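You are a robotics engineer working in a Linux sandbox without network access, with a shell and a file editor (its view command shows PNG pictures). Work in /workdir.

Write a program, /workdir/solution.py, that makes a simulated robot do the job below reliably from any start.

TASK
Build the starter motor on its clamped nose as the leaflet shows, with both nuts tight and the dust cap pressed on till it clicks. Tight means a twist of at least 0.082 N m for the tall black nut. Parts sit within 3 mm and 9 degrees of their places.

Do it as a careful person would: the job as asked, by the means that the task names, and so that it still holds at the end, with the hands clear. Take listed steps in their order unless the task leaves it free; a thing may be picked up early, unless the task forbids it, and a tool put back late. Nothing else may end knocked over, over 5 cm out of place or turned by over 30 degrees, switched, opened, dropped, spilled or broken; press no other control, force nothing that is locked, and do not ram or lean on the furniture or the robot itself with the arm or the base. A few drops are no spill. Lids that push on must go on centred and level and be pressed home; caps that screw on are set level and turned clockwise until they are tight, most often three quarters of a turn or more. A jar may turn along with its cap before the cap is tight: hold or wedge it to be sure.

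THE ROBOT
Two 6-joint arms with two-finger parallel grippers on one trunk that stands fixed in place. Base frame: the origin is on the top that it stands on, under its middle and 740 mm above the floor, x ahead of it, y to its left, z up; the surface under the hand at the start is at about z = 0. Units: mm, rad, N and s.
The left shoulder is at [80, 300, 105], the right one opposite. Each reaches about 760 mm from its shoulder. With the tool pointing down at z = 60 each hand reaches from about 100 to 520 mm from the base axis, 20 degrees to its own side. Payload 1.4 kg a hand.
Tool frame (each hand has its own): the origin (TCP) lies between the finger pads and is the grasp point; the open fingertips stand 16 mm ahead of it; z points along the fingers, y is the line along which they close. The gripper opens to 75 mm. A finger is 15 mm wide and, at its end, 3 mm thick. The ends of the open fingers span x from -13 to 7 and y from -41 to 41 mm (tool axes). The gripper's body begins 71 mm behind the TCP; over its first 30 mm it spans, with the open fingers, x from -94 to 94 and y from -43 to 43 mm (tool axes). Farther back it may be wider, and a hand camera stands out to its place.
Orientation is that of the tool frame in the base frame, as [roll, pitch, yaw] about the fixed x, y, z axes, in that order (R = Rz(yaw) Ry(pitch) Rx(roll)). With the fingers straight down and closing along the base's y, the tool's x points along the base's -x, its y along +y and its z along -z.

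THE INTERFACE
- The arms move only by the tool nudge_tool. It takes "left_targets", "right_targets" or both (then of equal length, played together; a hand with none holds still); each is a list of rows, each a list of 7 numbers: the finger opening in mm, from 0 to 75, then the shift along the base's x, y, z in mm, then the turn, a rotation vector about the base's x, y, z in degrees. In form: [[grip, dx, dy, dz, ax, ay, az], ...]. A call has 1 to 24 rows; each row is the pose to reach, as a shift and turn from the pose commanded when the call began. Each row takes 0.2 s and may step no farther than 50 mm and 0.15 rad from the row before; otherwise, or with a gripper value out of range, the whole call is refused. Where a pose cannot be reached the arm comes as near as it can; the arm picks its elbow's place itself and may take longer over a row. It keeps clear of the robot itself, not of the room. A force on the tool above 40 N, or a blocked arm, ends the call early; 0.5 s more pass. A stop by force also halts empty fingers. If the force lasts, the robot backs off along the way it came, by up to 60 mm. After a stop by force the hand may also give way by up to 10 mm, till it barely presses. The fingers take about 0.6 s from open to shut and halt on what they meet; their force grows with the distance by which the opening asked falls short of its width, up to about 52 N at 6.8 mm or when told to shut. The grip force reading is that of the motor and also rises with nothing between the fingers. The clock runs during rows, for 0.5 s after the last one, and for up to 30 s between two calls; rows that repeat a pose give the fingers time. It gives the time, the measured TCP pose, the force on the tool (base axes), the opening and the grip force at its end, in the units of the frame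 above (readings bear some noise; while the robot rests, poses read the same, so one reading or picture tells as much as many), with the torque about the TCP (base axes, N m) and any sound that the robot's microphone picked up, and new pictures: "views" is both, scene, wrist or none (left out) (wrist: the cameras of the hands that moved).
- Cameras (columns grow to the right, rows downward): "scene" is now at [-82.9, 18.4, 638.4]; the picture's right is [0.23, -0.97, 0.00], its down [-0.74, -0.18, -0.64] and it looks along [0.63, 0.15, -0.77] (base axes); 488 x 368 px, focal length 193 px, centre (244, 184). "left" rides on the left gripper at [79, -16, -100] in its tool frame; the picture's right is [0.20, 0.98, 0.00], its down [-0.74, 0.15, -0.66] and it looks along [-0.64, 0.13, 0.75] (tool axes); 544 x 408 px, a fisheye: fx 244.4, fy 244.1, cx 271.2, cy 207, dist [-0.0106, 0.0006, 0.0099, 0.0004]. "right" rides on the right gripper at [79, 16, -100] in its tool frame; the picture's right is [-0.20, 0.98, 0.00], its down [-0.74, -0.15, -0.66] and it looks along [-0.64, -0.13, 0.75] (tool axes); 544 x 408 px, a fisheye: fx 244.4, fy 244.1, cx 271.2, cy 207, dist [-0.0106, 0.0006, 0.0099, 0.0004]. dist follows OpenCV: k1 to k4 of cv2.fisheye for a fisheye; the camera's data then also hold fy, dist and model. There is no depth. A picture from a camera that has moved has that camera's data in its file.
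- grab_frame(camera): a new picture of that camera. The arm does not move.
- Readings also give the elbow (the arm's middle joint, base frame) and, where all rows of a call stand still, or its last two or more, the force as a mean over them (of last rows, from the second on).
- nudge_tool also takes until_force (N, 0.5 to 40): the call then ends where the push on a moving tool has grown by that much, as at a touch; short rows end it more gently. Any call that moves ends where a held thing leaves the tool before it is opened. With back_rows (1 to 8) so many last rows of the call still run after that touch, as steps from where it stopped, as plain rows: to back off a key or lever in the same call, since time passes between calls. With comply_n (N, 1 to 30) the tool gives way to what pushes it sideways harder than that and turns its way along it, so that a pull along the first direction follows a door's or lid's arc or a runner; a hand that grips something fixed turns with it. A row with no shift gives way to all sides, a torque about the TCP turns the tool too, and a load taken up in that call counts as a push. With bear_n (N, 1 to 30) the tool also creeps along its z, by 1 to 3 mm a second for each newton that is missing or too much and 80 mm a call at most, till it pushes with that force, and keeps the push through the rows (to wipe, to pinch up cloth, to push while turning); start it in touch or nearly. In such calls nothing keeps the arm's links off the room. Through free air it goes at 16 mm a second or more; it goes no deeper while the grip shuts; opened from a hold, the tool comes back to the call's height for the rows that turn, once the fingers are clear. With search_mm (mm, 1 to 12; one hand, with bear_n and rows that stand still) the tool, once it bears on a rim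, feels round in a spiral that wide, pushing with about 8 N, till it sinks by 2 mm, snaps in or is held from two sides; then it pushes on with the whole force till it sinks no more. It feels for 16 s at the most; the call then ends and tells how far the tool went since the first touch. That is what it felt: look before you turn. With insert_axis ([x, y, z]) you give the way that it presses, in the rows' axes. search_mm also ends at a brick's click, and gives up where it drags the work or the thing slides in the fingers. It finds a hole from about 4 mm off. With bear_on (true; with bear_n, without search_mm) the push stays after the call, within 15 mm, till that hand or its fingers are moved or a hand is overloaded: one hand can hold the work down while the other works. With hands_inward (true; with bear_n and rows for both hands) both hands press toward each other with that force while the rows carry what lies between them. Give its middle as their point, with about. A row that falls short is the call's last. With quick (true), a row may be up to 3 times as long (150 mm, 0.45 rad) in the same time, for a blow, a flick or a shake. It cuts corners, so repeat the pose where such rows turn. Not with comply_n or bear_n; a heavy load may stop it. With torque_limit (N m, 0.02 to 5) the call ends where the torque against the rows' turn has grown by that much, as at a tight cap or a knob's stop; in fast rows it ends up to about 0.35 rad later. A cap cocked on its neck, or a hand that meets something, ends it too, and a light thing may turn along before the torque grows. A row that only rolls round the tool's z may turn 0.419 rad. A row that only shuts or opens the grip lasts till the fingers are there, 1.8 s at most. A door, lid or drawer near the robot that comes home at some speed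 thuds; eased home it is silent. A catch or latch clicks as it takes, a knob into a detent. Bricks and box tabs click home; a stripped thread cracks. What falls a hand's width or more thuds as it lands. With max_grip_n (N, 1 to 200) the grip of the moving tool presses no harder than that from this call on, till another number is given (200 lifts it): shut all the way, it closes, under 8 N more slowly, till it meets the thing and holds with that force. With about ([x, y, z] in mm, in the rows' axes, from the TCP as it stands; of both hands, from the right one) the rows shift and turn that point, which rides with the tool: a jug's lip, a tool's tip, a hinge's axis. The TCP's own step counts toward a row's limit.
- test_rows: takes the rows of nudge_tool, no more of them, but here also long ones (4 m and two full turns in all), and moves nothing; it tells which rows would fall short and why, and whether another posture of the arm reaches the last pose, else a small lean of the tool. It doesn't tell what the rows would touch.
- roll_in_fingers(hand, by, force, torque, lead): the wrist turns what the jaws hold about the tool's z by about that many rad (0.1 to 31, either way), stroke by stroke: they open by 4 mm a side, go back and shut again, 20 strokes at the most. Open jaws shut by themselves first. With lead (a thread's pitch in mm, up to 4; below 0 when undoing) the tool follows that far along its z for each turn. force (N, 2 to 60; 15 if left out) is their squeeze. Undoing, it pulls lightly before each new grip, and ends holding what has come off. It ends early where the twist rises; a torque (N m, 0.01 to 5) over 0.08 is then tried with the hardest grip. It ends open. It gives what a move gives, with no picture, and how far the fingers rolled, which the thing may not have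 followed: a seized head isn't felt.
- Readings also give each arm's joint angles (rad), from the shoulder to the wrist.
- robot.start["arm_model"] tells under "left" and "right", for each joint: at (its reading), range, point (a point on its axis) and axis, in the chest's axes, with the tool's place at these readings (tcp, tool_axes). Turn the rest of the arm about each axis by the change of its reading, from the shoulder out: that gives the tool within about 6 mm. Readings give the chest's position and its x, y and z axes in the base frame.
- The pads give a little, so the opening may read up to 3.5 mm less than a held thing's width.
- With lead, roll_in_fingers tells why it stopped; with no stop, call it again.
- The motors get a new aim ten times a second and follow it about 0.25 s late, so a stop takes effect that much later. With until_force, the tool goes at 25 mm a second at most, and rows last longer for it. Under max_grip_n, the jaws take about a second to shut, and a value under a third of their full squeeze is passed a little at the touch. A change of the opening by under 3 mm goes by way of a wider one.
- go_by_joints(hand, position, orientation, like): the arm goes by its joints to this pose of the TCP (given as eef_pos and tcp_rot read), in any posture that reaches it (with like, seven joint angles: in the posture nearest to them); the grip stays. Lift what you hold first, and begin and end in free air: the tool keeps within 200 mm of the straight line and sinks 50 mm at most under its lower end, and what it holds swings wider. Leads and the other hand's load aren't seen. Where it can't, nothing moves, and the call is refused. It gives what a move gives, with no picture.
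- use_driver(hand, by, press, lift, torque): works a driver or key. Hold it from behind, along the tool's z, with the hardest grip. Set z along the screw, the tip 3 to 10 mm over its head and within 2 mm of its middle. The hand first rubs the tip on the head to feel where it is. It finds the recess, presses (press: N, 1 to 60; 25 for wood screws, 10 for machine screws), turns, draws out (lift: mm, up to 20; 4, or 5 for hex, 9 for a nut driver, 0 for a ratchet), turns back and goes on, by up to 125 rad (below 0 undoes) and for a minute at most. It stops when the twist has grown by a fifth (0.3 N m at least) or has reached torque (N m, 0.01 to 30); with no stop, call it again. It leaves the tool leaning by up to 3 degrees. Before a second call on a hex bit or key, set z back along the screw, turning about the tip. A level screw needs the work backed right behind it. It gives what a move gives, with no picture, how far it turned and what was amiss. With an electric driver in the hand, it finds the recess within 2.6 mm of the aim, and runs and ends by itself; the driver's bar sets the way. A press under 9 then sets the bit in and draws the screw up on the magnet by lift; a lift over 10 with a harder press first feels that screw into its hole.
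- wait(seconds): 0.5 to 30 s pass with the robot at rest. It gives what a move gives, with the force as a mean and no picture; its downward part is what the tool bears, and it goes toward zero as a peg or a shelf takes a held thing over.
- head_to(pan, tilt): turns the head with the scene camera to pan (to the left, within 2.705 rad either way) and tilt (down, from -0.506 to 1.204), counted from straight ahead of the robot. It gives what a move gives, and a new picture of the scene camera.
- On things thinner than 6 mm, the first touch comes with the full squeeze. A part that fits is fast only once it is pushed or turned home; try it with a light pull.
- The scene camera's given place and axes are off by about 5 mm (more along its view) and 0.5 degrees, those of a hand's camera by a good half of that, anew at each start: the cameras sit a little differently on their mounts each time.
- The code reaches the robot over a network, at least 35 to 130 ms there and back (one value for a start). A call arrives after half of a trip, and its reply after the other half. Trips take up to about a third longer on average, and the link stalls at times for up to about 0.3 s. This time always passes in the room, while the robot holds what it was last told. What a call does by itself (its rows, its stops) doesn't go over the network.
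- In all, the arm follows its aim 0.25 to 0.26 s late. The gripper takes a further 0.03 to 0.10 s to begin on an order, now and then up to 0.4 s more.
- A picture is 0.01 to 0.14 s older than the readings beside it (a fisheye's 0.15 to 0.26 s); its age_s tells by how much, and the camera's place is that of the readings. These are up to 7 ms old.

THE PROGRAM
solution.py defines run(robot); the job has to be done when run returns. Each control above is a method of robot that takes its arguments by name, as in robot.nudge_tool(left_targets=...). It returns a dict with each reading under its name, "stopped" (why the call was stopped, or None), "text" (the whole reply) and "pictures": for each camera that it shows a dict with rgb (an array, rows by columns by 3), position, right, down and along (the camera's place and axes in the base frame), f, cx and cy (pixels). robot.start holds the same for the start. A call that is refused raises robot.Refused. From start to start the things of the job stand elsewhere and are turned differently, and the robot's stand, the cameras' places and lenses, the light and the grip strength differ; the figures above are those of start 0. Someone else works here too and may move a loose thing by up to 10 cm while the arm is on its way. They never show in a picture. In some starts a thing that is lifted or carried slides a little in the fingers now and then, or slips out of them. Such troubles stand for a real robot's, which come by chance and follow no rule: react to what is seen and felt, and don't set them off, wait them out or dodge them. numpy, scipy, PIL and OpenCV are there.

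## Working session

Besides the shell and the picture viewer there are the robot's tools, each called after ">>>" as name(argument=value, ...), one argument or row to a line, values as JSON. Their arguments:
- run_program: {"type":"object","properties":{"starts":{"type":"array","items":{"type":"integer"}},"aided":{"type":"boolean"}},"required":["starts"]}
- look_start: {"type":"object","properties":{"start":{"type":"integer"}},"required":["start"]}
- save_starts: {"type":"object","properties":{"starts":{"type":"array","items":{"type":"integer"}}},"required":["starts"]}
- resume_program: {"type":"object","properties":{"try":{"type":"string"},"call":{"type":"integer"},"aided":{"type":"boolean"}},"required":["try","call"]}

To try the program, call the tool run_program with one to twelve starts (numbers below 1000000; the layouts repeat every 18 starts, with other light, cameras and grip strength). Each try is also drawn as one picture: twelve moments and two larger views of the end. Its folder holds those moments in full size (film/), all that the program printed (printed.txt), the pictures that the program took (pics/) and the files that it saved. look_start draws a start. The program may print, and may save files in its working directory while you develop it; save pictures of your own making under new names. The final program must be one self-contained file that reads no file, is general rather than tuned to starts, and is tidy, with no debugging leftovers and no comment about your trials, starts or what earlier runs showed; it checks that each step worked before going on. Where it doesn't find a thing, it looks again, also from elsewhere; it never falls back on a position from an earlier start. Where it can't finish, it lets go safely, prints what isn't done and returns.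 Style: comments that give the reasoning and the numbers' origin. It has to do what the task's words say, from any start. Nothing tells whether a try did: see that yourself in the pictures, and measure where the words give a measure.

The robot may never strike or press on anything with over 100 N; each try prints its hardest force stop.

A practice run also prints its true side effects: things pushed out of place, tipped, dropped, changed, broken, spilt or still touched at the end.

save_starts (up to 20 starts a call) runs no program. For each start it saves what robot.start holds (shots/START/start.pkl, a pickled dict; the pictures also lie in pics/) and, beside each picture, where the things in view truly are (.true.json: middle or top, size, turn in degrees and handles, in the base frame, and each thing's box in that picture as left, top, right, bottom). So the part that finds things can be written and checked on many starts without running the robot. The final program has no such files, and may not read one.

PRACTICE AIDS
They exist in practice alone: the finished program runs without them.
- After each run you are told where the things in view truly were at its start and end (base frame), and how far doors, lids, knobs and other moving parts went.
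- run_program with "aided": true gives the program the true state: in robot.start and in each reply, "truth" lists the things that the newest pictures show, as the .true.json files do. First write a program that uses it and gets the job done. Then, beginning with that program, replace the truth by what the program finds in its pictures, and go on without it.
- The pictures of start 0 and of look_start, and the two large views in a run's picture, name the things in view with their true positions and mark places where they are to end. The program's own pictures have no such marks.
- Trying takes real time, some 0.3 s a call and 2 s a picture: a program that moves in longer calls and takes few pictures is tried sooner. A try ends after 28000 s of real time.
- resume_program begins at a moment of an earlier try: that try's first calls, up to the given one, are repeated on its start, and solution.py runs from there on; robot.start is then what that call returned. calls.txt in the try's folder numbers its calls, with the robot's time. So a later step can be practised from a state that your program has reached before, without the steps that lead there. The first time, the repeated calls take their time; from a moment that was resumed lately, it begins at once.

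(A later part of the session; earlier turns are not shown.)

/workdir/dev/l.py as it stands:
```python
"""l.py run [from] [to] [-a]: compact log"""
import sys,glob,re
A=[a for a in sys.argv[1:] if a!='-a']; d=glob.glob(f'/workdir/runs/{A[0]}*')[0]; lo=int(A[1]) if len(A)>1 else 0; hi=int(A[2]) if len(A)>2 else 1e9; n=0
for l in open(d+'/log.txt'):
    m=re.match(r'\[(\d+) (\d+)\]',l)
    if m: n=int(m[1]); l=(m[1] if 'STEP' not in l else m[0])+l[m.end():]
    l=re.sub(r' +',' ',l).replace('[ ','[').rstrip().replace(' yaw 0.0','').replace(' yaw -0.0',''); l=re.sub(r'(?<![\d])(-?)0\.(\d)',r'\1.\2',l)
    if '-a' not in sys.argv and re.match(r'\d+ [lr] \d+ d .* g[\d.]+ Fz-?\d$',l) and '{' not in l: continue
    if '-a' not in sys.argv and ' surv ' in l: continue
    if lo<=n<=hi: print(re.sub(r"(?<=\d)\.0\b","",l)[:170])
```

```bash
cd /workdir/dev; cat src/i_fit.py src/k_job.py
```

```text
# ---------------------------------------------------------------------------------------------
# Putting a held part in its place
# ---------------------------------------------------------------------------------------------
def held_edges(held, view, others=()):
    return visible_edges(view, [Thing(held.kind, view.tool @ held.pose)], others)[0]


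def has_moved(pixels, before, after):
    """Whether the edges at these pixels show elsewhere than they did, by half a pixel or more."""
    near = np.zeros(before.clear.shape, bool)
    near[tuple(pixels.round().astype(int).T[::-1])] = True
    patch = np.float32(before.edges * grown(near, 2)[..., None])[8:-8, 8:-8]
    scores = cv2.matchTemplate(np.float32(after.edges), patch, cv2.TM_CCORR)
    return scores.argmax() != scores.size // 2


def sight_load(arm, views, motor=()):
    """Measures how the part sits in the fingers.

    It stands still in the views while the background changes. They tell little of its distance,
    which at first follows from the height at which it was taken. It may then slide or turn between
    the pads or swing about them; that is believed only if its outline clearly fits better so."""
    views = [view for view in views if 2 * len(held_edges(arm.held, view, motor)) > len(held_edges(arm.held, view))]
    if not views:
        return
    fresh, last = arm.first_sight is None, views[-1]
    pixels = last.project(held_edges(arm.held, last, motor))
    views = [view for view in [arm.first_sight] + views[:-1] if view and not has_moved(pixels, view, last)] + [last]
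    stirred, arm.first_sight = arm.first_sight is not views[0], views[0]
    for view in views:
        view.pose = last.pose
    kind, tool = arm.held.kind, last.tool
    pose, pads, axes = tool @ arm.held.pose, apply(tool, [0, 0, 13]), turn(Z, yaw_of(tool))
    lever = max(30, length(pose[:3, 3] - pads))

    def refined(start, doubt):      # the doubt is ahead, across and up, then about those
        freedom = np.kron(np.eye(2), axes[:3, :3]) * doubt * (1, 1, 1, 1, 30 / lever, bool(kind.symmetry))
        end = fit([Thing(kind, start)], views, pads, freedom) @ start
        return score([Thing(kind, end)], views, ()), end

    def searched(axis, most, slant, doubt):
        angles = np.linspace(-most, most, 1 + 2 * int(1.5 * most * kind.size))
        shifts = apply(axes @ turn(Y, slant) @ turn(X, (axis == Y) * np.pi / 2), disc(6, 0.5))
        return refined(best_pose(kind, about(pads, axes @ turn(axis, angles) @ axes.T) @ pose, views, shifts, (),
                                 0.01 * length(shifts) + 0.3 * abs(angles)[:, None]), doubt)

    changed = [searched(Y, 0.6 * stirred, 0, (0.7, 0.5, 0.7, 0.01, 0.03 if stirred else 0.01, 0.02))]
    if fresh or stirred and kind.radius > STUD:
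        changed.append(searched(Z, 0.25 * (kind.radius > STUD), 0.25, (1.3, 1.3, 0.5, 0.01, 0.02, 0.05)))
    kept = changed.pop() if fresh else refined(pose, (0.1, 0.2, 0.1, 0.003, 0.01, 0.005))
    best = max(changed, key=lambda result: result[0])
    merit, pose = best if best[0] > max(kept[0] + 0.02 + 1 / kind.size, LIKELY) else kept
    arm.held.pose = inverse(tool) @ pose
    if stirred and motor and merit < LIKELY and kind is not BRUSH:     # that hardly shows against the motor
        raise Trouble(f"the {kind.name} has shifted in the fingers")


def sight_motor(arm, motor, focus):
    """Takes a view and corrects its place, and the arm's, by where the motor shows in it.

    One view tells little of the tilt, so the turn found before fades lest its errors add up."""
    error = difference(arm.correction, np.eye(4))
    arm.correction = about(focus, from_vector(error * np.repeat([0, -0.3], 3))) @ arm.correction
    view = arm.look()
    loads = [Thing(arm.held.kind, view.tool @ arm.held.pose)] if arm.held else []
    shifts = disc(4, 0.5)
    start = shifts[scan(motor, [view], shifts, loads).argmax()]
    move = fit(motor, [view], focus, np.diag([1.5, 1.5, 1, 0.003, 0.003, 0.006]), loads, start)
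    view.pose = inverse(move) @ view.pose
    arm.correction = view.tool @ inverse(arm.pose) @ arm.correction
    return view


class Fitting:
    """The held part's way from over the motor into its seat."""

    def __init__(self, arm, step, motor):
        self.arm, self.step, self.motor = arm, step, motor
        self.seat = motor[0].pose @ step.seat
        self.aside = np.zeros(3)        # how far beside the seat the next try aims

    @property
    def offset(self):
        return inverse(self.seat) @ self.arm.load.pose

    @property
    def height(self):
        return self.offset[Z, 3]

    @property
    def stray(self):
        """How far beside its seat the part is."""
        return (self.arm.load.pose - self.seat)[:3, 3] * (1, 1, 0)

    @property
    def yaw(self):
        """The nearest turn in which the part fits."""
        yaw = yaw_of(self.offset)
        return np.pi * round(yaw / np.pi) if self.step.kind.symmetry == 2 else yaw

    def over(self, height, outward=0):
        """The hand's pose that has the part square over its seat."""
        part = self.seat @ shift(outward, 0, height) @ turn(Z, self.yaw)
        return shift(*self.aside) @ part @ inverse(self.arm.held.pose)

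    def onward(self, height):
        """The same once the motor guides the part: only the fingers are kept on the axis."""
        grip = np.array([0, 0, self.step.tip + 4])
        return shift(*apply(self.seat, grip + (0, 0, height)) - apply(self.arm.load.pose, grip)) @ self.arm.pose

    def sight(self):
        self.arm.check_grip()
        return sight_motor(self.arm, self.motor, self.arm.load.pose[:3, 3])

    def line_up(self):
        rim = self.step.rim
        if abs(self.height - self.step.lookout) > 4:
            if self.height < rim + 2:
                self.arm.slide(shift(z=PECK) @ self.arm.pose)
            self.arm.slide(self.over(self.step.lookout, self.step.swerve))
        upper = self.sight()
        self.arm.slide(self.over(rim + PECK, self.step.swerve), self.over(rim + PECK))
        sight_load(self.arm, [upper, self.sight()], self.motor)
        for _ in range(2):
            if length(self.stray - self.aside) > 1 or abs(self.height - rim - PECK) > 2.5:
                self.arm.slide(self.over(rim + PECK))
                self.sight()

    def trust(self, view, known, doubt):
        """Moves the part along the camera's line of sight toward what is known of its place: that
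        it lies off by so much ahead or upward."""
        ray = unit(self.arm.load.middle - view.eye)
        slope = ray @ unit(known)
        depth = -length(known) * slope / (slope ** 2 + (doubt * self.step.kind.size / 15) ** 2)
        self.arm.held.pose = inverse(self.arm.pose) @ shift(*ray * np.clip(depth, -3, 3)) @ self.arm.load.pose

    def on_rim(self, view):
        """Takes note that the part rests on the rim, unless it is plainly higher up."""
        if self.height < self.step.rim + PECK:
            self.trust(view, np.array([0, 0, self.height - self.step.rim]), 0.4)

    def peck(self):
        """Tells whether the part seems to have got past the rim."""
        rim = self.step.rim
        self.arm.push(self.over(rim - PECK))
        view = self.sight()
        if -PECK / 2 < self.height - rim < 0 and length(self.stray) < 2.5:     # the arm may just lag
            self.arm.push(self.onward(rim - PECK - 1.5))
            view = self.sight()
        if self.height > rim - PECK / 2:
            self.on_rim(view)
            return False
        if length(self.stray) > 4:
            return False
        self.trust(view, self.stray, 0.7)
        return True

    def sink(self, attempt):
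        """Slides it down. Where it caught before, it is eased and tried toward another side."""
        goal = self.step.let_go or -3
        aside = shift(*apply(turn(Z, 2.4 * attempt), [1.5 * (attempt > 0), 0, 0]))
        if attempt:
            self.arm.push(aside @ self.onward(self.height + 2))
        if self.height > goal + 9:
            self.arm.push(aside @ self.onward(max(goal, 1)), until_force=9)
        self.arm.push(aside @ self.onward(max(goal, self.height - 4.5)))
        return self.sight()

    def insert(self):
        """Tries till the part is home. The hand tends to drift alike in each try, which the next
        allows for; and the tries vary along the line of sight, where the camera errs most."""
        step, drift = self.step, np.zeros(3)
        home = step.let_go + 4 if step.let_go or step.kind is CAP else 1.8
        for ahead in (0, 0, -1, 1, 0, -2, 2, -1, 1):
            self.aside = ahead * unit(self.arm.pose[:3, X] * (-1, -1, 0)) - drift
            self.line_up()
            if not self.peck():
                drift = (0.4 * drift + 0.6 * (self.stray - self.aside)).clip(-1.5, 1.5)
                if step.swerve and self.height > step.rim + PECK:      # it is on the commutator
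                    drift = -1.5 * self.seat[:3, X]
                continue
            for attempt in range(6):
                view = self.sink(attempt)
                if self.height < home and length(self.stray) < 3.5:
                    return
                if length(self.stray) > 5:
                    break
                if attempt and self.height > max(step.rim - PECK, 0.6 * step.rim):
                    self.on_rim(view)
                    break
        raise Trouble(f"the {step.kind.name} won't go in")

    def press_home(self):
        """Presses harder and harder, up to about 30 N, till the snap is heard."""
        for depth in range(4, 26, 3):
            if self.arm.snapped:
                return
            self.arm.push(self.onward(-depth))
        if not self.arm.snapped:
            raise Trouble(f"the {self.step.kind.name} didn't click")

    def release(self):
        """Lets go and gives the part as it should now sit."""
        part = Thing(self.step.kind, self.seat @ turn(Z, self.yaw))
        if self.step.kind is CAP:
            self.arm.push(self.onward(-1))
        self.arm.set_grip(self.step.releasing)
        self.arm.held = None
        self.arm.slide(shift(z=15) @ self.arm.pose)
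        return part

    def lookouts(self, part):
        """Poses from which the camera looks down on the part by 35 degrees or more."""
        here = self.arm.pose
        sight = (here @ self.arm.model.mount())[:3, 3] - part.middle
        rise = 0.7 * length(sight[:2]) - sight[Z]
        poses = [shift(z=max(rise, 20)) @ here] * bool(rise > 10) + [here]
        poses += list(shift(*np.outer([40, -40], here[:3, Y]).T) @ shift(z=max(rise, 170 - here[Z, 3])) @ here)
        return [pose for pose in poses if pose is here or self.arm.margin(self.arm.solve(pose)) > 0]

    def inspect(self, part):
        """Gives the part itself if it shows in its seat; else where it has caught, if anywhere.

        What was let go over its seat may hang a little: the next part will push it down."""
        kind, rim = part.kind, self.step.rim
        shifts = np.vstack([np.outer(np.arange(-1, rim + 2, 0.5), (0, 0, 1)), disc(1.5, 0.5),
                            disc(1.5, 0.5) + (0, 0, 0.7), disc(10, 0.7) + (0, 0, rim - 2), disc(10, 0.7) + (0, 0, rim)])
        for pose in self.lookouts(part):
            if length(difference(pose, self.arm.pose)) > 3:
                self.arm.slide(shift(z=max(0, (pose - self.arm.pose)[Z, 3])) @ self.arm.pose, pose)
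            view = sight_motor(self.arm, self.motor + [part], part.middle)
            seen = Thing(kind, best_pose(kind, [part.pose], [view], shifts, self.motor, 0.08 * (length(shifts) > 2.5)))
            there = shows(seen, view, self.motor)
            if kind in BARE_METAL:      # the cover's bare ear has much the outline of a washer
                there &= score([seen], [view], self.motor, own_only=True) > LIKELY
            if there and (seen.pose - part.pose)[Z, 3] < max(2.9, self.step.let_go):
                return part
        return seen if there else None


# ---------------------------------------------------------------------------------------------
# The job
# ---------------------------------------------------------------------------------------------
# Postures of the left arm whose pictures cover its side of the bench twice over, with every
# joint varied so that its error shows. The hand stays above the studs and short of the leaflets.
SURVEY = np.array([
    [0.1, -0.2, 1.65, 1.35, 0.1, -0.1], [0.85, -0.3, 1.95, 1.4, 0.7, -0.7], [0.85, 0, 1.7, 1.35, 0.5, -1.85],
    [0.5, 0.05, 1.75, 1.3, 0.7, -1.7], [0.25, -0.05, 1.6, 1.4, 0.05, -1.6], [-0.4, -0.15, 1.7, 1.3, 0.15, -1.7],
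    [-0.65, -0.15, 1.6, 1.35, -0.05, -1.7], [-0.95, -0.35, 1.95, 1.15, 0.25, -1.6],
    [-0.8, -0.5, 2.15, 0.65, 0.75, -1.0], [-0.95, 0.2, 1.3, 1.4, -0.1, 1.65], [-0.85, -0.3, 2.05, 1.4, -0.65, 1.7],
    [-0.25, -0.05, 1.45, 1.35, -0.05, 1.4], [-0.1, -0.2, 1.95, 1.4, -0.6, 1.4]])


class Job:
    def __init__(self, robot):
        self.robot = robot
        self.arms = [Arm(robot, side) for side in ("left", "right")]
        for arm, other in zip(self.arms, self.arms[::-1]):
            arm.neighbour = other.parked_skin()
        self.to_do = list(STEPS)
        self.nuts_tight = False
        self.motor = []     # the nose and what is on it
        self.loose = []     # the parts on the bench
        self.racks = []
        self.clutter = np.zeros((0, 3))
        self.bare = None    # points on the bare bench, once it is surveyed
        self.last_seen = {}     # by kind, where a part was before it went missing
        self.plan = None        # the one being carried out
        self.failed = []        # those that went wrong

    def obstacles(self, but=None):
        return np.vstack([self.clutter, *(thing.skin for thing in self.motor + self.loose + self.racks
                                          if thing is not but)])

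    def park(self, arm):
        if abs(arm.joints - PARK * arm.mirror).max() > 0.1:
            arm.travel(PARK * arm.mirror, self.obstacles())

    def make_room(self, arm):
        """Only one arm is out at a time."""
        for other in self.arms:
            if other is not arm:
                self.park(other)

    def go(self, arm, joints, opening=None):
        self.make_room(arm)
        if opening is not None:
            if length((arm.pose - self.motor[0].pose)[:2, 3]) < 120 and arm.pose[Z, 3] < 170:
                arm.travel(arm.raised(arm.joints, 180), self.obstacles())       # out from among the studs
            arm.set_grip(opening)
        arm.travel(joints, self.obstacles())

    # Looking ---------------------------------------------------------------------------------
    def survey(self):
        views = [View(self.robot.start["pictures"][arm.side], arm.model, arm.gap) for arm in self.arms]
        for arm in self.arms:
            for joints in SURVEY * arm.mirror:
                self.go(arm, joints)
                views.append(arm.look())
            own = [view for view in views if view.model is arm.model]
            arm.tint = bench_tint(own)
            for view in own:
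                view.find_bench(arm.tint)
        calibrate(views, [(3, 60, 5), (3, 24, 3), (1.5, 9, 1), (1.5, 4, 0.6)])
        self.motor = find(NOSE, 1, views, []) or self.search(NOSE, 1, np.array([350, 0, 0]))
        self.racks, self.loose = find(HOLDER, 1, views, self.motor), []
        kinds = [step.kind for step in STEPS]
        for kind in sorted(set(kinds), key=lambda kind: -kind.size):
            self.note(find(kind, kinds.count(kind), views, self.motor + self.racks + self.loose))
        self.clutter, self.bare = clutter(views, self.motor + self.racks + self.loose)

    def note(self, things):
        self.loose += things
        for thing in things:
            if thing.kind.rack and thing.pose[Z, 3] > 10:
                self.racks.append(Thing(thing.kind.rack[0], thing.pose @ shift(z=-thing.kind.rack[1])))
            cells = ((self.clutter[:, :2] - MAP_LOW) / 6).astype(int)
            self.clutter = self.clutter[~footprints([thing], 6, 12)[tuple(cells.T)]]

    def search(self, kind, count, near):
        """Looks again: round the given spot, then all over, then all over from other places."""
        for swing in (0, 0.2, -0.2):
            stops = [(arm, joints) for arm in self.arms for joints in (SURVEY + swing * np.eye(6)[0]) * arm.mirror
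                     if swing == 0 or arm.clearance(joints[None], self.obstacles(), arm.gap)[0] > 15]
            order = np.argsort([length((arm.model.camera(joints)[:3, 3] - near)[:2]) for arm, joints in stops])
            views = []
            for batch in (order[:7], order[7:]):
                for arm, joints in (stops[i] for i in sorted(batch)):
                    self.go(arm, joints)
                    views.append(arm.look())
                calibrate(views[-len(batch):], [(1.5, 9, 1), (1.5, 4, 0.6)])
                found = find(kind, count, views, self.motor + self.racks + self.loose)
                if found:
                    return found
        raise GiveUp(f"the {kind.name} is nowhere to be seen")

    def neighbours(self, thing):
        return [other for other in self.motor + self.loose + self.racks
                if other is not thing and length(other.middle - thing.middle) < 3 * other.kind.size + 20]

    # Planning --------------------------------------------------------------------------------
    def holds(self, steps, lying, rough=False):
        """Plans as far as the arm and the grasp go. What failed before costs more."""
        return [Plan(cost + 0.4 * sum(plan.arm is arm and np.allclose(plan.grasp, grasp) for plan in self.failed),
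                     step, arm, grasp)
                for step in steps for arm in self.arms for cost, grasp in step.grasps(lying, rough)]

    def stopovers(self, kind, rests, points):
        """The part on free spots of the bench, those between the arms and the motor first."""
        spots = self.bare[np.argsort(length(self.bare - (270, 0.7 * self.motor[0].middle[Y], 0)))]
        room = KDTree(points[:, :2]).query(spots[:, :2])[0]
        spots = spots[room > max(kind.size + 10, 35)]
        for _ in range(14):
            if len(spots):
                for rest in rests:
                    count = 6 if tilt_of(rest) > 0.8 else 3 if kind.symmetry == 2 else 1
                    for yaw in np.arange(count) * 60 * DEG:
                        yield Thing(kind, shift(*spots[0]) @ turn(Z, yaw) @ rest)
                spots = spots[length(spots - spots[0]) > 50]

    def permitted(self, plan):
        """Whether the robot will go to those ends of the plan that are settled."""
        arm = plan.arm
        self.make_room(arm)
        for high, low in ((plan.hover, plan.pick), (plan.arrival, plan.place)):
            if low is not None and (arm.bars(low) or not arm.may_go(high, low, plan.step.opening)):
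                arm.barred.append(low)
                return False
        return True

    def relays(self, homeward, thing):
        """Plans to move a thing to where a hand can take it home from."""
        points, kind = self.obstacles(thing), thing.kind
        plans = with_pick(self.holds(self.to_do[:1], thing.lying, rough=True), thing, points)
        plans = list(itertools.islice(filter(self.permitted, plans), 16))
        for rests in [kind.rests()[1:]] * (thing.lying and kind is ARMATURE) + [[np.eye(4)]]:   # it is top-heavy
            for stopover in self.stopovers(kind, rests, points) if plans else ():
                for onward in with_pick(homeward[stopover.lying], stopover, points)[:1]:
                    for plan in with_stopover(plans, stopover, points)[:1]:
                        yield plan._replace(cost=plan.cost + onward.cost + 0.5)

    def plans(self):
        """The plans for the next part, the best first. Parts that are alike may go in in any order."""
        kind = self.to_do[0].kind
        steps = [step for step in self.to_do if step.kind is kind]
        if not any(thing.kind is kind for thing in self.loose):
            self.note(self.search(kind, len(steps), self.last_seen.get(kind, self.motor[0].middle)))
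        things = [thing for thing in self.loose if thing.kind is kind]
        points = self.obstacles(things[0] if len(things) == 1 else None)
        homeward = [with_seat(self.holds(steps, lying), self.motor[0], points) for lying in (False, True)]
        plans = [plan for thing in things for plan in with_pick(homeward[thing.lying], thing, self.obstacles(thing))]
        if all(plan.cost > 3 for plan in plans):
            plans += [plan for thing in things for plan in itertools.islice(self.relays(homeward, thing), 8)]
        if not plans:       # they may be mere look-alikes, or have been moved since
            self.loose = [thing for thing in self.loose if thing.kind is not kind]
            raise Trouble(f"no hand can bring the {kind.name} to its place")
        return cheapest_first(plans)

    def choose(self):
        """The best plan that the robot will carry out. What it bars is left out when planning anew."""
        while True:
            plans = self.plans()
            for plan in plans:
                if plan.cost < plans[0].cost + 1 and self.permitted(plan):
                    return plan

    # Carrying --------------------------------------------------------------------------------
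    def aim_at(self, plan):
        """Looks at the thing from close by and gives the pose in which to take it."""
        arm, thing = plan.arm, plan.thing
        self.go(arm, arm.solve(plan.hover), plan.gap)
        self.last_seen[thing.kind] = thing.middle
        view, others = arm.look(), self.neighbours(thing)
        settle(thing, [view], 13, others, any_turn=not thing.lying)
        if thing.kind in (BRUSH, NUT):      # these look much the same when they have fallen over
            foot = shift(*thing.middle[:2], support(thing.middle, others))
            for rival in (Thing(thing.kind, foot @ rest) for rest in thing.kind.rests()):
                settle(rival, [view], 6, others, any_turn=True)
                if score([rival], [view], others) > score([thing], [view], others) + 0.04:
                    thing.pose = rival.pose
        if not shows(thing, view, others):
            self.loose.remove(thing)
            raise Trouble(f"the {thing.kind.name} isn't where it was")
        tools = tool_poses(thing.turned(plan.skew), plan.grasp, plan.gap)
        turns = length(difference(tools, plan.pick)[:, 3:])
        if turns.min() > 0.25:
            raise Trouble(f"the {thing.kind.name} has turned")
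        return tools[turns.argmin()]

    def pick(self, plan):
        arm, step, thing = plan.arm, plan.step, plan.thing
        goal = self.aim_at(plan)
        arm.slide(shift(z=10) @ goal)
        arm.reach(goal)
        if finger_height(goal, plan.gap) < 1:       # for so thin a part they must touch the bench
            arm.push(shift(z=-3) @ goal)
        arm.close_on(np.ptp(BRUSH.hull @ plan.grasp[:3, Y]) if thing.kind is BRUSH else step.width)
        if not arm.gripping:
            arm.set_grip(plan.gap)
            arm.slide(shift(z=HOVER) @ goal)
            raise Trouble(f"the fingers missed the {thing.kind.name}")
        arm.held = Thing(thing.kind, inverse(arm.pose) @ thing.turned(plan.skew).pose)
        arm.first_sight, arm.snapped = None, False
        self.loose.remove(thing)
        on_motor = length((plan.arrival - goal)[:2, 3]) < 30
        arm.slide(shift(z=max(HOVER, on_motor * (plan.arrival - goal)[Z, 3])) @ goal)
        arm.check_grip()
        # The jaws have centred it.
        arm.held.pose = shift(y=-arm.held.middle[Y]) @ arm.held.pose
        sight_load(arm, [arm.look()])

    def put_down(self, plan):
        arm, rest = plan.arm, plan.stopover
        self.go(arm, arm.solve(plan.arrival))
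        arm.check_grip()
        sight_load(arm, [arm.look()])
        tools = tool_poses(rest, inverse(arm.held.pose), plan.step.opening)
        goal = tools[length(difference(tools, arm.pose)[:, 3:]).argmin()]
        arm.slide(shift(z=6) @ goal)
        arm.push(shift(z=-1) @ goal)
        arm.set_grip(plan.step.opening)
        self.loose.append(rest)
        arm.held = None
        arm.slide(shift(z=HOVER) @ goal)

    def put_in(self, plan):
        arm, step = plan.arm, plan.step
        self.go(arm, arm.solve(plan.arrival))
        fitting = Fitting(arm, step, self.motor)
        try:
            fitting.insert()
        except Trouble:
            if arm.gripping:        # if not, it may have slipped out into its seat
                raise
        if step.kind is CAP and arm.gripping:
            fitting.press_home()
        part = fitting.release()
        seen = fitting.inspect(part)
        if seen is not part or step.kind is CAP and not arm.snapped:
            self.loose += [seen] if seen else []
            self.last_seen[step.kind] = part.middle
            raise Trouble(f"the {step.kind.name} isn't home")
        self.motor.append(part)
        self.to_do.remove(step)

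    def tighten_nuts(self):
        """Runs both nuts down before tightening either: one alone would tip the cover. Tightening
        the second may ease the first, which is therefore tried again."""
        screwings = []
        for nut in (thing for thing in self.motor if thing.kind is NUT):
            step = min((step for step in STEPS if step.kind is NUT),
                       key=lambda step: length((self.motor[0].pose @ step.seat - nut.pose)[:2, 3]))
            screwings.append(max((Screwing(arm, step, nut, lean, self.motor, self.obstacles(nut))
                                  for lean in (32, 25, 40) for arm in self.arms), key=lambda way: way.swing))
        first, second = screwings
        for screwing, work in ((first, first.run_down), (second, second.run_down),
                               (second, second.tighten), (first, first.tighten), (second, second.tighten)):
            arm = screwing.arm
            screwing.heading = (screwing.first + screwing.last) / 2
            self.go(arm, arm.solve(screwing.hand(screwing.heading, 15)), screwing.step.opening)
            arm.slide(screwing.hand(screwing.heading))
            work()
            screwing.circle((screwing.first + screwing.last) / 2, 0)
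            arm.slide(screwing.hand(screwing.heading, 15))
        self.nuts_tight = True

    def advance(self):
        self.plan = None
        if self.bare is None:
            self.survey()
        elif self.to_do[0].kind is CAP and not self.nuts_tight:
            self.tighten_nuts()
        else:
            self.plan = self.choose()
            self.pick(self.plan)
            (self.put_down if self.plan.stopover else self.put_in)(self.plan)

    def recover(self):
        """Empties the hands after a trouble. What one still holds goes on a free spot of the
        bench, or else back where it came from."""
        for arm in self.arms:
            if arm.held and not arm.gripping:
                self.last_seen[arm.held.kind], arm.held = arm.load.middle, None
            if arm.held:
                step, points = self.plan.step, self.obstacles()
                fitting = Fitting(arm, step, self.motor)
                if length(fitting.stray) < 20 and fitting.height < step.arrival:
                    arm.push(shift(z=step.arrival - APPROACH / 2 - fitting.height) @ arm.pose)
                as_held = [Plan(0, step, arm, inverse(arm.held.pose))]
                plans = (plan for stopover in self.stopovers(step.kind, [np.eye(4)], points)
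                         for plan in with_stopover(as_held, stopover, points))
                self.put_down(next(plans, self.plan._replace(arrival=self.plan.hover, stopover=self.plan.thing)))
            elif arm.gap > arm.grip + 3:
                arm.set_grip(arm.gap + 12)

    def withdraw(self):
        for arm in sorted(self.arms, key=lambda arm: abs(arm.pose[Y, 3])):
            self.park(arm)

    def attempt(self, work):
        """Tells whether the work went through. A fit to a useless picture fails with a ValueError."""
        try:
            self.recover()
            work()
        except (Trouble, self.robot.Refused, ValueError) as trouble:
            print(f"Trying again: {trouble}")
            self.failed += [self.plan] if self.plan else []
            return False
        return True

    def build(self):
        tries = Counter()
        while self.to_do:
            tries[len(self.to_do)] += 1
            if tries[len(self.to_do)] > 12:
                raise GiveUp("a step went wrong too often")
            self.attempt(self.advance)


def run(robot):
    job = Job(robot)
    try:
        job.build()
        print("The motor is built.")
    except GiveUp as reason:
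        undone = [step.kind.name for step in job.to_do] + ["tightening the nuts"] * (not job.nuts_tight)
        print(f"Stopped, because {reason}. Not done: {', '.join(undone)}.")
    if not any(job.attempt(job.withdraw) for _ in range(3)):
        print("The hands could not be drawn clear.")
```

```bash
cd /workdir/dev; cat src/f_find.py src/g_arm.py
```

```text
# ---------------------------------------------------------------------------------------------
# Finding the parts, and whatever else stands on the bench
# ---------------------------------------------------------------------------------------------
# A part's likeness is mostly 0.35 to 0.75, and down to 0.2 where it is far off or half hidden;
# that of other things is under 0.15. What is only likely is looked at again from close by.
LIKELY, FOUND, CERTAIN = 0.15, 0.2, 0.33


def footprints(things, cell, margin):
    mask = np.zeros(map_grid(cell).shape[:2], np.uint8)
    for thing in things:
        cells = (apply(thing.pose, thing.kind.hull)[:, :2] - MAP_LOW) / cell
        cv2.fillConvexPoly(mask, cv2.convexHull(cells[:, ::-1].astype(np.int32)), 1)
    return grown(mask, int(np.ceil(margin / cell)))


def support(spot, things):
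    """The height of what a part at this spot rests on: the nose's foot, the holder or the bench."""
    tops = [thing.kind.prisms[0].top for thing in things
            if thing.kind in (NOSE, HOLDER) and thing.distance([*spot[:2], 1]) < 0]
    return max(tops, default=0)


def paint_share(thing, views, others, glow=0.0):
    kind = thing.kind
    inner = apply(thing.pose, 0.75 * kind.skin[::1 + len(kind.skin) // 150] + 0.25 * kind.mark)
    shown = [kind.painted(sample(np.float32(view.tones), view.project(inner)[None]), glow)
             [0, in_sight(view, inner, others)] for view in views]
    shown = np.concatenate(shown)
    return shown.sum() / (len(shown) + 1)


def likeness(thing, views, others):
    """Settles the thing on the pictures and tells how well outline and colour agree with them."""
    kind = thing.kind
    settle(thing, views, 2 + kind.size / 6, others, any_turn=True)
    return score([thing], views, others) / kind.clarity * min(1, paint_share(thing, views, others) / kind.share) ** 2


def shows(thing, view, others):
    """Whether a close view bears the thing out. From so low down, bare metal has no colour of its
    own, and beside the motor's copper and brass all else looks warmer."""
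    kind = thing.kind
    return score([thing], [view], others) > FOUND * kind.clarity and (
        kind in BARE_METAL or paint_share(thing, [view], others, glow=0.12) > 0.13)


def colour_spots(kind, views, z, allowed):
    """Where the views agree on a patch of the part's colour and size at this height, best first."""
    cell = 2 if kind.radius < 15 else 6
    votes, weights = 0, 0.05
    for view in views:
        pixels, grain = view.ground_pixels(cell, z)
        weight = sample(view.clear, pixels, cv2.INTER_NEAREST) / grain ** 2
        votes = votes + weight * sample(np.float32(kind.painted(view.tones)), pixels)
        weights = weights + weight
    radius = np.sqrt(ConvexHull(kind.hull[:, :2]).volume / np.pi) / cell
    line = np.arange(-int(1.6 * radius), int(1.6 * radius) + 1)
    out = np.hypot(line, line[:, None]) / radius
    inside, around = out <= 1, (out > 1.15) & (out < 1.6)
    patch = cv2.filter2D(votes / weights, -1, inside / inside.sum() - around / around.sum()) * allowed
    peaks = np.argwhere((patch == cv2.dilate(patch, np.uint8(inside))) & (patch > 0.25 * kind.share))
    return MAP_LOW + (peaks[np.argsort(-patch[tuple(peaks.T)])] + 0.5) * cell


def find(kind, count, views, known):
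    """Up to so many parts of a kind that aren't among the known things."""
    cell = 2 if kind.radius < 15 else 6
    taken = footprints([thing for thing in known if thing.kind.paint and thing.kind not in (NOSE, HOLDER)], cell, 2)
    mounts = (abs(abs(map_grid(cell)[..., :2]) - SHOULDER[:2]) < (60, 110)).all(2)      # with their bolts
    allowed = ~taken & ~mounts & (length(map_grid(cell) - known[0].middle) < 600 if known else True)
    found = {}
    for rest in kind.rests():
        for spot in colour_spots(kind, views, apply(rest, kind.mark)[Z], allowed)[:count + 11]:
            thing = Thing(kind, shift(*spot, support(spot, known)) @ rest)
            others = [other for other in known if length(other.middle - thing.middle) < 3 * other.kind.size]
            probes = apply(thing.pose, (kind.skin[::1 + len(kind.skin) // 12] + kind.mark) / 2)
            nearest = sorted(views, key=lambda view: length(view.eye - thing.middle))
            clear = list(itertools.islice((view for view in nearest
                                           if in_sight(view, probes, others).mean() > 0.7), 4))
            merit = likeness(thing, clear, others) if clear else 0
            rivals = [other for other in found if length(other.middle - thing.middle) < 1.3 * kind.size]
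            if merit > max([LIKELY] + [found[other] for other in rivals]):
                found = {thing: merit, **{other: found[other] for other in found if other not in rivals}}
            if sum(merit > CERTAIN for merit in found.values()) >= count:
                return sorted(found, key=found.get)[-count:]
    return sorted(found, key=found.get)[-count:]


def clutter(views, known):
    """Points on whatever else stands on the bench, such as the leaflets, the other kit and the
    arms' posts, and points where it is bare.

    Space is free where views see the bench through it. The wooden racks are low, so above them
    wood counts as bench. Beyond the bench's edge nothing stands."""
    cell = 6
    low = [np.float32(view.bench) for view in views]
    high = [np.float32(view.bench | grown(HOLDER.painted(view.tones), 2)) for view in views]
    points, filled = [], None
    for z in (0, 5, 10, 20, *range(30, 300, 15)):
        free, seen = 0, 0.3
        for view, bench in zip(views, low if z < 10 else high):
            pixels, grain = view.ground_pixels(cell, z)
            free = free + sample(bench, pixels) / grain
            seen = seen + sample(view.clear, pixels, cv2.INTER_NEAREST) / grain
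        if filled is None:
            top = np.zeros(free.shape, np.uint8)
            cv2.fillConvexPoly(top, cv2.convexHull(np.argwhere(grown(free > 0.5 * seen, -2))[:, ::-1]), 1)
            by_robot = length(abs(map_grid(cell)[..., :2]) - SHOULDER[:2]) < 130
            filled = grown(top, -1) & ~footprints(known, cell, 5) & ~by_robot
            bare = map_grid(cell)[grown(free > 0.5 * seen, -2) & grown(top, -12)]
        filled &= grown(grown(free < 0.12 * seen, 1), -1)
        points.append(map_grid(cell, z)[filled & ~grown(filled, -1)])
    posts = [Prism([(*SHOULDER[:2] * (1, side), 40)], 0, 140).skin() for side in (1, -1)]
    return np.vstack(points[1:] + posts), bare


# ---------------------------------------------------------------------------------------------
# Moving an arm
# ---------------------------------------------------------------------------------------------
PARK = np.array([0.3, -0.75, 1.75, 1.3, 0, 0])      # the left arm, folded back over its own side
JOINT_RESERVE = 0.04    # the commands lie up to 0.02 rad from the readings and must stay in range


class Trouble(Exception):
    """A step went wrong; another try may work."""


class GiveUp(Exception):
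    """The job can't be finished."""


class Arm:
    """One arm: its readings turned into the map's frame, its moves and its camera."""

    def __init__(self, robot, side):
        self.robot, self.side, self.reply = robot, side, robot.start
        self.model = ArmModel(side, inverse(self.read_pose) @ camera_pose(robot.start["pictures"][side]))
        self.mirror = np.ones(6) if side == "left" else np.array([-1, 1, 1, 1, -1, -1])
        self.aim = self.read_pose       # what it would read at rest if nothing were in its way
        self.grip = 75.0                # the opening last asked for
        self.held = None                # the thing in the fingers, in tool axes
        self.width = 0.0                # how wide it is between them
        self.first_sight = None         # the first view in which it sat there as it does now
        self.correction = np.eye(4)     # what the last picture of the motor added to the model
        self.tint = None
        self.snapped = False            # whether a snap was heard since it last took something
        self.barred = []                # tool poses that bring the robot too near itself
        self.neighbour = None           # points on the other arm, which is parked while this one works

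    def reading(self, name):
        return self.reply[f"{self.side}_{name}"]

    @property
    def gap(self):
        return self.reading("finger_gap")

    @property
    def gripping(self):
        """Whether the fingers are on what they closed on; their pads give by up to 3.5 mm."""
        return -4.5 < self.gap - self.width < 2

    @property
    def read_pose(self):
        roll, pitch, yaw = self.reading("tcp_rot")
        return shift(*self.reading("eef_pos")) @ turn(Z, yaw) @ turn(Y, pitch) @ turn(X, roll)

    @property
    def joints(self):
        return self.model.true_joints(solve_joints(self.model.nominal_base, self.read_pose))

    @property
    def pose(self):
        return self.correction @ chain(self.model.base(), self.joints)[6]

    @property
    def load(self):
        """The held thing in the map's frame."""
        return Thing(self.held.kind, self.pose @ self.held.pose)

    def solve(self, pose):
        return solve_joints(self.model.base(), pose)

    def limits(self):
        """The joints' usable range. It is their readings that are limited."""
        offsets = self.model.errors[ArmModel.OFFSET]
        return JOINT_MIN + offsets + JOINT_RESERVE, JOINT_MAX + offsets - JOINT_RESERVE

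    def margin(self, joints):
        low, high = self.limits()
        return np.nan_to_num(np.minimum(joints - low, high - joints).min(-1), nan=-1.0)

    def look(self):
        view = View(self.robot.grab_frame(camera=self.side)["pictures"][self.side], self.model, self.gap)
        view.pose = self.correction @ view.pose
        if self.tint is not None:
            view.find_bench(self.tint)
        return view

    def targets(self, aims, grip):
        """A row to each of the poses, which are given as read. A turn may go on past 180 degrees."""
        rows = np.insert(difference(np.array(aims), self.aim) / np.repeat([1, DEG], 3), 0, grip, 1)
        for before, row in zip(rows[:, 4:], rows[1:, 4:]):
            row -= 360 * unit(row) * (length(row - before) > 180)
        return {f"{self.side}_targets": rows.tolist()}

    def send(self, aims, **options):
        """Runs the rows; tells why they were stopped, if they were."""
        for first in range(0, len(aims), 24):
            some = aims[first:first + 24]
            self.reply = self.robot.nudge_tool(**self.targets(some, self.grip), **options)
            self.snapped |= any(sound in str(self.reply.get("heard")) for sound in ("snap", "click"))
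            short = "out of reach" in self.reply["text"]
            self.aim = self.read_pose if self.reply["stopped"] or short or "bear_n" in options else some[-1]
            if short:
                raise Trouble(f"the {self.side} arm fell short")
            if self.reply["stopped"]:
                return self.reply["stopped"]
        return None

    def as_read(self, joints):
        if np.isnan(joints).any():
            raise Trouble(f"a place is beyond the {self.side} arm")
        return chain(self.model.nominal_base, self.model.read_joints(joints))[6]

    def line(self, poses, speed, turn_rate=0.4):
        """Rows that lead straight from pose to pose, at so many mm and rad a second."""
        aims = [self.aim]
        for pose in poses:
            way = difference(self.as_read(self.solve(inverse(self.correction) @ pose)), aims[-1])
            count = 1 + int(max(length(way[:3]) / speed, length(way[3:]) / turn_rate) / 0.2)
            aims += [moved(aims[-1], way * (i + 1) / count) for i in range(count)]
        return aims[1:]

    def glide(self, aims, share):
        """A move through free air. Friction and the load leave the hand some millimetres off;
        the share of that which would come again the next time is allowed for."""
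        stopped = self.send(aims + aims[-1:] * 2)
        if stopped:
            raise Trouble(stopped.split(" (the")[0].split(";")[0])
        self.aim = moved(self.aim, share * difference(self.read_pose, self.aim))

    def slide(self, *poses):
        aims = self.line(poses, 60)
        self.glide(aims, 0.5)
        if self.read_pose[Z, 3] > aims[-1][Z, 3] + 2.5:     # it may have come to rest on something
            self.aim = shift(z=1) @ aims[-1]

    def reach(self, pose):
        for _ in range(5):
            self.slide(pose)
            if (abs(difference(pose, self.pose)[:3]) < (1.2, 1.2, 0.8)).all():
                break

    def push(self, pose, **options):
        """A slow move that may meet something. The arm gives way at 2.3 N a millimetre."""
        aims = self.line([pose], 25)
        return self.send(aims + aims[-1:] * 2, **options)

        self.grip = float(np.clip(opening, 0, 75))
        self.send([self.aim] * 2)

    def close_on(self, width):
        self.width = width
        self.set_grip(width - 10)

    def check_grip(self):
        if not self.gripping:
            raise Trouble(f"the {self.held.kind.name} has left the fingers")

    def parked_skin(self):
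        """Points a good way round its links and its hand when it is parked."""
        frames = chain(self.model.base(), PARK * self.mirror)
        corners = np.vstack([frames[1:5, :3, 3], apply(frames[6], [[-60, 0, -100], [60, 0, -100], [0, 0, -20]])])
        spine = np.linspace(corners[:-1], corners[1:], 8).reshape(-1, 1, 3)
        return (spine + 60 * unit(np.array(block(*[(-1, 0, 1)] * 3)))).reshape(-1, 3)

    def clearance(self, joints, points, gap, held=None):
        """How near the hand, what it holds and the forearm come to the points, at each posture.
        What is farther back than the fingers counts as a little larger, and keeps off the bench too."""
        solids = hand_solids(gap, self.model.nominal_mount)
        body = np.vstack([solid.corners for solid in solids[2:]])
        points = np.vstack([points, self.neighbour])
        result = []
        for frames in chain(self.model.base(), joints):
            tool = frames[6]
            near = points[length(points - apply(tool, [0, 0, -110])) < 260]
            local = apply(inverse(tool), near)
            distances = [solid.distance(local) - spare for solid, spare in zip(solids, (0, 0, 1, 5, 5))]
            distances.append(apply(tool, body)[:, Z] - 5)
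            if held:
                distances.append(held.distance(local))
            for end, start in frames[[[2, 3], [3, 4]], :3, 3]:      # links, some 35 mm in radius
                along = ((near - start) @ (end - start) / length(end - start) ** 2).clip(0, 1)
                distances.append(length(near - start - np.outer(along, end - start)) - 42)
            result.append(np.concatenate(distances).min())
        return np.array(result)

    def raised(self, joints, height):
        """The posture with the tool at least that high. Where the wrist's range ends, it leans."""
        pose = chain(self.model.base(), joints)[6]
        lifted = self.solve(shift(z=max(0, height - pose[Z, 3])) @ pose)
        if np.isnan(lifted).any():
            return joints - (0, max(0, height - pose[Z, 3]) / 500, 0, 0, 0, 0)
        return lifted.clip(*self.limits())

    def path(self, corners):
        """Postures from corner to corner, each within a row's reach of the one before."""
        path = []
        for start, end in zip(corners, corners[1:]):
            tools = chain(self.model.base(), np.linspace(start, end, 21))[:, 6]
            steps = difference(tools[1:], tools[:-1])
            rows = 20 * max(length(steps[:, :3]).max() / 36, length(steps[:, 3:]).max() / 0.13)
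            path += list(np.linspace(start, end, 1 + int(np.ceil(rows - 1e-3)))[1:])
        return np.array(path or corners[-1:])

    def routes(self, goal, points):
        """Ways to a posture: first those that keep well clear of the points, from the lowest up."""
        start = self.joints
        ends = chain(self.model.base(), np.array([start, goal]))[:, 6, :3, 3]
        narrow = []
        for drawn_in, height in itertools.product((False, True), (0, 90, 140, 190, 230, 280)):
            corners = [start, self.raised(start, height), self.raised(goal, height), goal]
            if drawn_in:
                corners[2:2] = [np.r_[joints[0], (joints[1:4] + PARK[1:4]) / 2, joints[4:]]
                                for joints in corners[1:3]]
            path = self.path(corners)
            probes = np.vstack(np.linspace(np.vstack([start, path[:-1]]), path, 4)[1:])
            tools = chain(self.model.base(), probes)[:, 6]
            bulk = np.vstack([[0, 0, 16], *([self.held.skin] if self.held else [])])
            room = np.minimum(self.clearance(probes, points, max(self.grip, self.gap), self.held),
                              (tools[:, Z, :3] @ bulk.T).min(1) + tools[:, Z, 3])
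            # The arm cuts corners by up to 15 mm at speed, but begins and ends exactly.
            spare = (room - np.minimum(20, length(tools[:, None, :3, 3] - ends).min(1) / 4)).min()
            if spare > 0:
                yield path
            else:
                narrow.append((0.2 * len(narrow) - spare, path))
        yield from (path for _, path in sorted(narrow, key=lambda way: way[0]))

    def allows(self, postures, grip=0):
        """Whether the robot, which keeps clear of itself, would go through these."""
        aims = [self.as_read(joints) for joints in postures[::-1 - len(postures) // 25][::-1]]
        return "fall short" not in self.robot.test_rows(**self.targets(aims, max(grip, self.grip)))["text"]

    def travel(self, goal, points):
        self.correction = np.eye(4)
        path = next(filter(self.allows, self.routes(goal, points)), None)
        if path is None:
            raise Trouble(f"the {self.side} arm finds no way")
        self.glide([self.as_read(joints) for joints in path], 0.7)

    def bars(self, tools):
        """Which of the tool poses are much like one that is barred."""
        return np.any([length(difference(tools, pose) / np.repeat([10, 0.1], 3)) < 1 for pose in self.barred], 0)

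    def may_go(self, high, low, grip):
        """Whether the hand may come down from one pose to the other, with room to either side."""
        around = shift(*disc(6, 6).T)
        postures = [*np.linspace(self.joints, self.solve(high), 8)[1:-1],
                    *self.solve(around @ high), *self.solve(around @ low)]
        return self.allows([joints for joints in postures if self.margin(joints) > -0.01], grip)
```

```bash
cd /workdir/dev; python l.py 038_start117 60 200 | head -90
```

```text
[84 80] STEP 0 large black bearing cpu 25
88 plan 0 left cost 1.1 lean 13
92 like [247.6 177.9 5] [-1 .4 .0] 0 L64 s64 p27
97 load [.0 -.7 -.4] [-.1 .3 .0] s59
100 line_up m.9/49 [-.1 -.8 19.7]
102 line_up m.3/49 [.1 -.5 9.3]
104 peck m.4/48 [-.8 -.2 2.1]
106 sink m.2/48 [-.3 -.1 1.6]
108 l 4 d [-.2 .5 15.1] 0 g29.7 Fz2 stopped in row 3 (left hand): the held thing left the tool; the commanded pose is now the measured one stopped in row 3 (left hand):th
108 PRINT Trying again: stopped in row 3 (left hand): the held thing left the tool
[108 131] STEP 0 large black bearing cpu 27
130 find large black bearing 7 [389 -415 5]
136 plan 0 right cost 6.4 lean 24
140 like [387.2 -405.1 5] [-1.8 10 .0] 0 L12 s12 p0
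140 PRINT Trying again: the large black bearing isn't where it was
[140 173] STEP 0 large black bearing cpu 32
162 find large black bearing 7 [432 -423 5]
164 plan 0 right cost 1.9 lean 13
169 like [431.1 -425.4 5] [-.8 -2.3 .0] 0 L21 s21 p30
171 r 3 d [-.0 .2 -10.6] 0 g37.8 Fz13
172 r 3 d [.0 .0 -1] 0 g38.1 Fz13
173 r 3 d [.0 .0 -1] 0 g38.1 Fz16
174 r 3 d [.0 .0 -1] 0 g38.1 Fz19
175 r 3 d [.0 .0 -1] 0 g37.8 Fz20
176 r 2 d [.0 .0 .0] 0 g16.2 Fz18
178 PRINT Trying again: the fingers missed the large black bearing
[178 221] STEP 0 large black bearing cpu 35
180 plan 0 right cost 1.9 lean 15
184 like [432.8 -424.5 5] [1.6 1 .0] 0 L21 s21 p18
186 r 3 d [-.0 -.3 -10.8] 0 g37.8 Fz11
187 r 3 d [.0 .0 -1] 0 g37.8 Fz12
188 r 3 d [.0 .0 -1] 0 g37.8 Fz15
189 r 3 d [.0 .0 -1] 0 g37.8 Fz18
190 r 3 d [.0 .0 -1] 0 g38.1 Fz17
191 r 2 d [.0 .0 .0] 0 g16.2 Fz18
193 PRINT Trying again: the fingers missed the large black bearing
[193 236] STEP 0 large black bearing cpu 35
195 plan 0 right cost 2.5 lean 13
199 like [432.5 -425.9 5] [-.3 -1.4 .0] 0 L22 s22 p30
```

```bash
cd /workdir/dev; cat src/c_parts.py; python l.py 038_start121 | grep -n "STEP" | tail -8
```

```text
# ---------------------------------------------------------------------------------------------
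# The parts. Sizes and colours were measured in close pictures. Each stands on z = 0 the way up
# that it goes in.
# ---------------------------------------------------------------------------------------------
class Kind:
    """What a part looks like.

    paint:    the ranges of lightness, warmth and greenness (see TONES) of its telling colour
    share:    how much of the part shows that colour, at the least
    clarity:  how clear its outline is; polished round sides mirror the bench and fade into it
    level:    the height at which the colour lies, if not half way up
    symmetry: how often it repeats round its axis; 0 if it is round
    rack:     what it is laid out on, and how high"""

    def __init__(self, name, prisms, paint=None, share=0.65, clarity=1.0, level=None, symmetry=0, rack=None):
        self.name, self.prisms, self.symmetry, self.rack = name, prisms, symmetry, rack
        self.paint, self.share, self.clarity = paint, share, clarity
        corners = np.vstack([prism.corners for prism in prisms])
        self.hull = corners[ConvexHull(corners).vertices]
        self.height = corners[:, Z].max()
        self.radius = length(corners[:, :2]).max()
        self.middle = np.array([0, 0, self.height / 2])
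        self.mark = self.middle if level is None else np.array([0, 0, level])
        self.size = length(corners - self.middle).max()
        self.skin = np.vstack([prism.skin() for prism in prisms])

    def painted(self, tones, glow=0.0):
        low, high = np.transpose(self.paint)
        return cv2.inRange(np.float32(tones), low, high + (0, glow, 0)) > 0

    def rests(self):
        """The ways that it can rest on the bench, with its colour over the origin; usual ones first."""
        poses = [shift(z=self.rack[1])] if self.rack else []
        poses.append(np.eye(4))
        if self.height > 1.5 * self.radius and self is not NOSE:
            for roll in [0] + [np.pi / 2] * (self.symmetry == 2):
                lying = turn(Y, np.pi / 2) @ turn(Z, roll) @ shift(*-self.mark)
                poses.append(shift(z=-apply(lying, self.hull)[:, Z].min()) @ lying)
        return poses


BRUSH_ANGLES = np.array([45, 135, 225, 315]) * DEG
BRUSH_HOLDER = [((12.2, 24.5), (4.45, 5.75)), ((12.2, 24.5), (-5.75, -4.45)), ((23.2, 24.5), (-4.45, 4.45))]
HEXAGON = [(6.9 * np.cos(angle), 6.9 * np.sin(angle), 0) for angle in np.arange(6) * 60 * DEG]

PEG = Kind("peg", [Prism(5.5, 0, 14), Prism(2.5, 14, 17)])
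GASKET_REST = Kind("gasket rest", [Prism(rectangle((-46, 46), (-20, 20)), 0, 11)])
HOLDER = Kind("armature holder", [Prism(rectangle((-30, 30), (-30, 30)), 0, 32, [5.1])],
              [(-0.25, 0.4), (0.5, 0.9), (0, 0.1)], level=32, symmetry=4)
NOSE = Kind("nose", [Prism(rectangle((-62, 62), (-45, 45)), 0, 6), Prism(30, 6, 22),
                     Prism(24, 22, 48, [5.1], show_foot=False), Prism(flange(28.6, 8.3), 44, 50, [14]),
                     Prism(19.2, 50, 53, [14]), Prism(15, 48, 53, [13.2], show_rim=False),
                     *(Prism([stud], 50, 144) for stud in at_studs(2.75))],
            [(-1.3, -0.1), (-0.45, -0.15), (-0.06, 0.01)], share=0.1, level=6, symmetry=2)
LARGE_BEARING = Kind("large black bearing", [Prism(12.85, 0.2, 9.9, [5.4], [7.2, 10.7])],
                     [(-1.4, 0.5), (0.005, 0.09), (-0.035, -0.004)], share=0.45, level=9)
GASKET = Kind("green starter gasket", [Prism(flange(28.1, 7.6), 0, 2, [20.6, *at_studs(3.4)])],
              [(-1, 0.5), (-0.3, 0.4), (0.15, 0.7)], symmetry=2, rack=(GASKET_REST, 11))
ARMATURE = Kind("starter armature", [Prism(4.7, 0, 27), Prism(14, 27, 71, show_rim=False),
                                     Prism(18.7, 35.4, 58.7), Prism(9.9, 72, 86, show_foot=False),
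                                     Prism(6, 86, 87, show_foot=False), Prism(3.75, 87, 107, show_foot=False)],
                [(-1.3, 0.6), (0.3, 1.4), (-0.35, -0.1)], share=0.4, clarity=0.7, level=66)
CAN = Kind("black magnet can", [Prism(27, 0, 50, [20.3])], [(-4, -0.6), (-0.15, 0.1), (-0.08, 0.08)])
PLATE = Kind("brown brush plate", [Prism(flange(28.6, 7.7), 0, 3, [11, *at_studs(3.3)]),
                                   *(Prism(rectangle(*wall, angle), 3, 9, spacing=3)
                                     for angle in BRUSH_ANGLES for wall in BRUSH_HOLDER)],
             [(-1.2, 0.1), (0.4, 1.1), (-0.12, 0.15)], share=0.5, symmetry=2)
BRUSH = Kind("carbon brush", [Prism(rectangle((-5.9, 5.9), (-3.9, 3.9)), 0, 14.8)],
             [(-1.9, -0.3), (0.075, 0.26), (-0.08, 0)], share=0.45, symmetry=2)
RED_WASHER = Kind("red thrust washer", [Prism(8.9, 0, 2, [4.25])],
                  [(-0.9, 0.3), (0.35, 1), (-0.5, -0.17)], rack=(PEG, 14))
COVER = Kind("alloy end cover", [Prism(28.5, 0, 19, [4.7]), Prism(flange(28.5, 9), 19, 23, [4.7, *at_studs(3.3)]),
                                 Prism(13.5, 23, 26.5, [11.6])],
             [(0.08, 0.9), (0, 0.11), (-0.03, 0.01)], level=23, symmetry=2)
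SMALL_BEARING = Kind("small blue bearing", [Prism(10.85, 0.2, 8.9, [4.3], [6.2, 8.65])],
                     [(-0.6, 0.5), (-0.9, -0.1), (-0.16, -0.03)], share=0.4, level=9)
WASHER = Kind("steel stud washer", [Prism(8.35, 0, 2, [3.5])],
              [(-0.1, 1), (0.04, 0.25), (-0.03, 0.02)], share=0.45, rack=(PEG, 14))
NUT = Kind("tall black nut", [Prism(HEXAGON, 0, 11, [3.15])],
           [(-3, -0.5), (-0.16, 0.06), (-0.07, 0.04)], share=0.45, symmetry=6)
CAP = Kind("orange dust cap", [Prism(16.4, 0, 13.5)], [(-1.6, 0.3), (0.95, 2.6), (-0.14, 0.25)])
BARE_METAL = (LARGE_BEARING, COVER, WASHER)


class Thing:
    def __init__(self, kind, pose):
        self.kind, self.pose = kind, pose

    @property
    def middle(self):
        return apply(self.pose, self.kind.middle)

    @property
    def lying(self):
        return bool(tilt_of(self.pose) > 0.8)

    @property
    def skin(self):
        return apply(self.pose, self.kind.skin)

    def turned(self, move):
        return Thing(self.kind, self.pose @ about(self.kind.middle, move))

    def distance(self, points):
        points = apply(inverse(self.pose), points)
        return np.min([prism.distance(points) for prism in self.kind.prisms], 0)


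186:[523 588] STEP 10 alloy end cover cpu 66
220:[596 669] STEP 11 small blue bearing cpu 76
262:[655 702] STEP 11 small blue bearing cpu 82
274:[684 735] STEP 12 steel stud washer cpu 84
287:[714 765] STEP 13 steel stud washer cpu 87
297:[739 794] STEP 14 tall black nut cpu 89
309:[764 824] STEP 15 tall black nut cpu 92
321:[790 851] STEP 16 orange dust cap cpu 94
```

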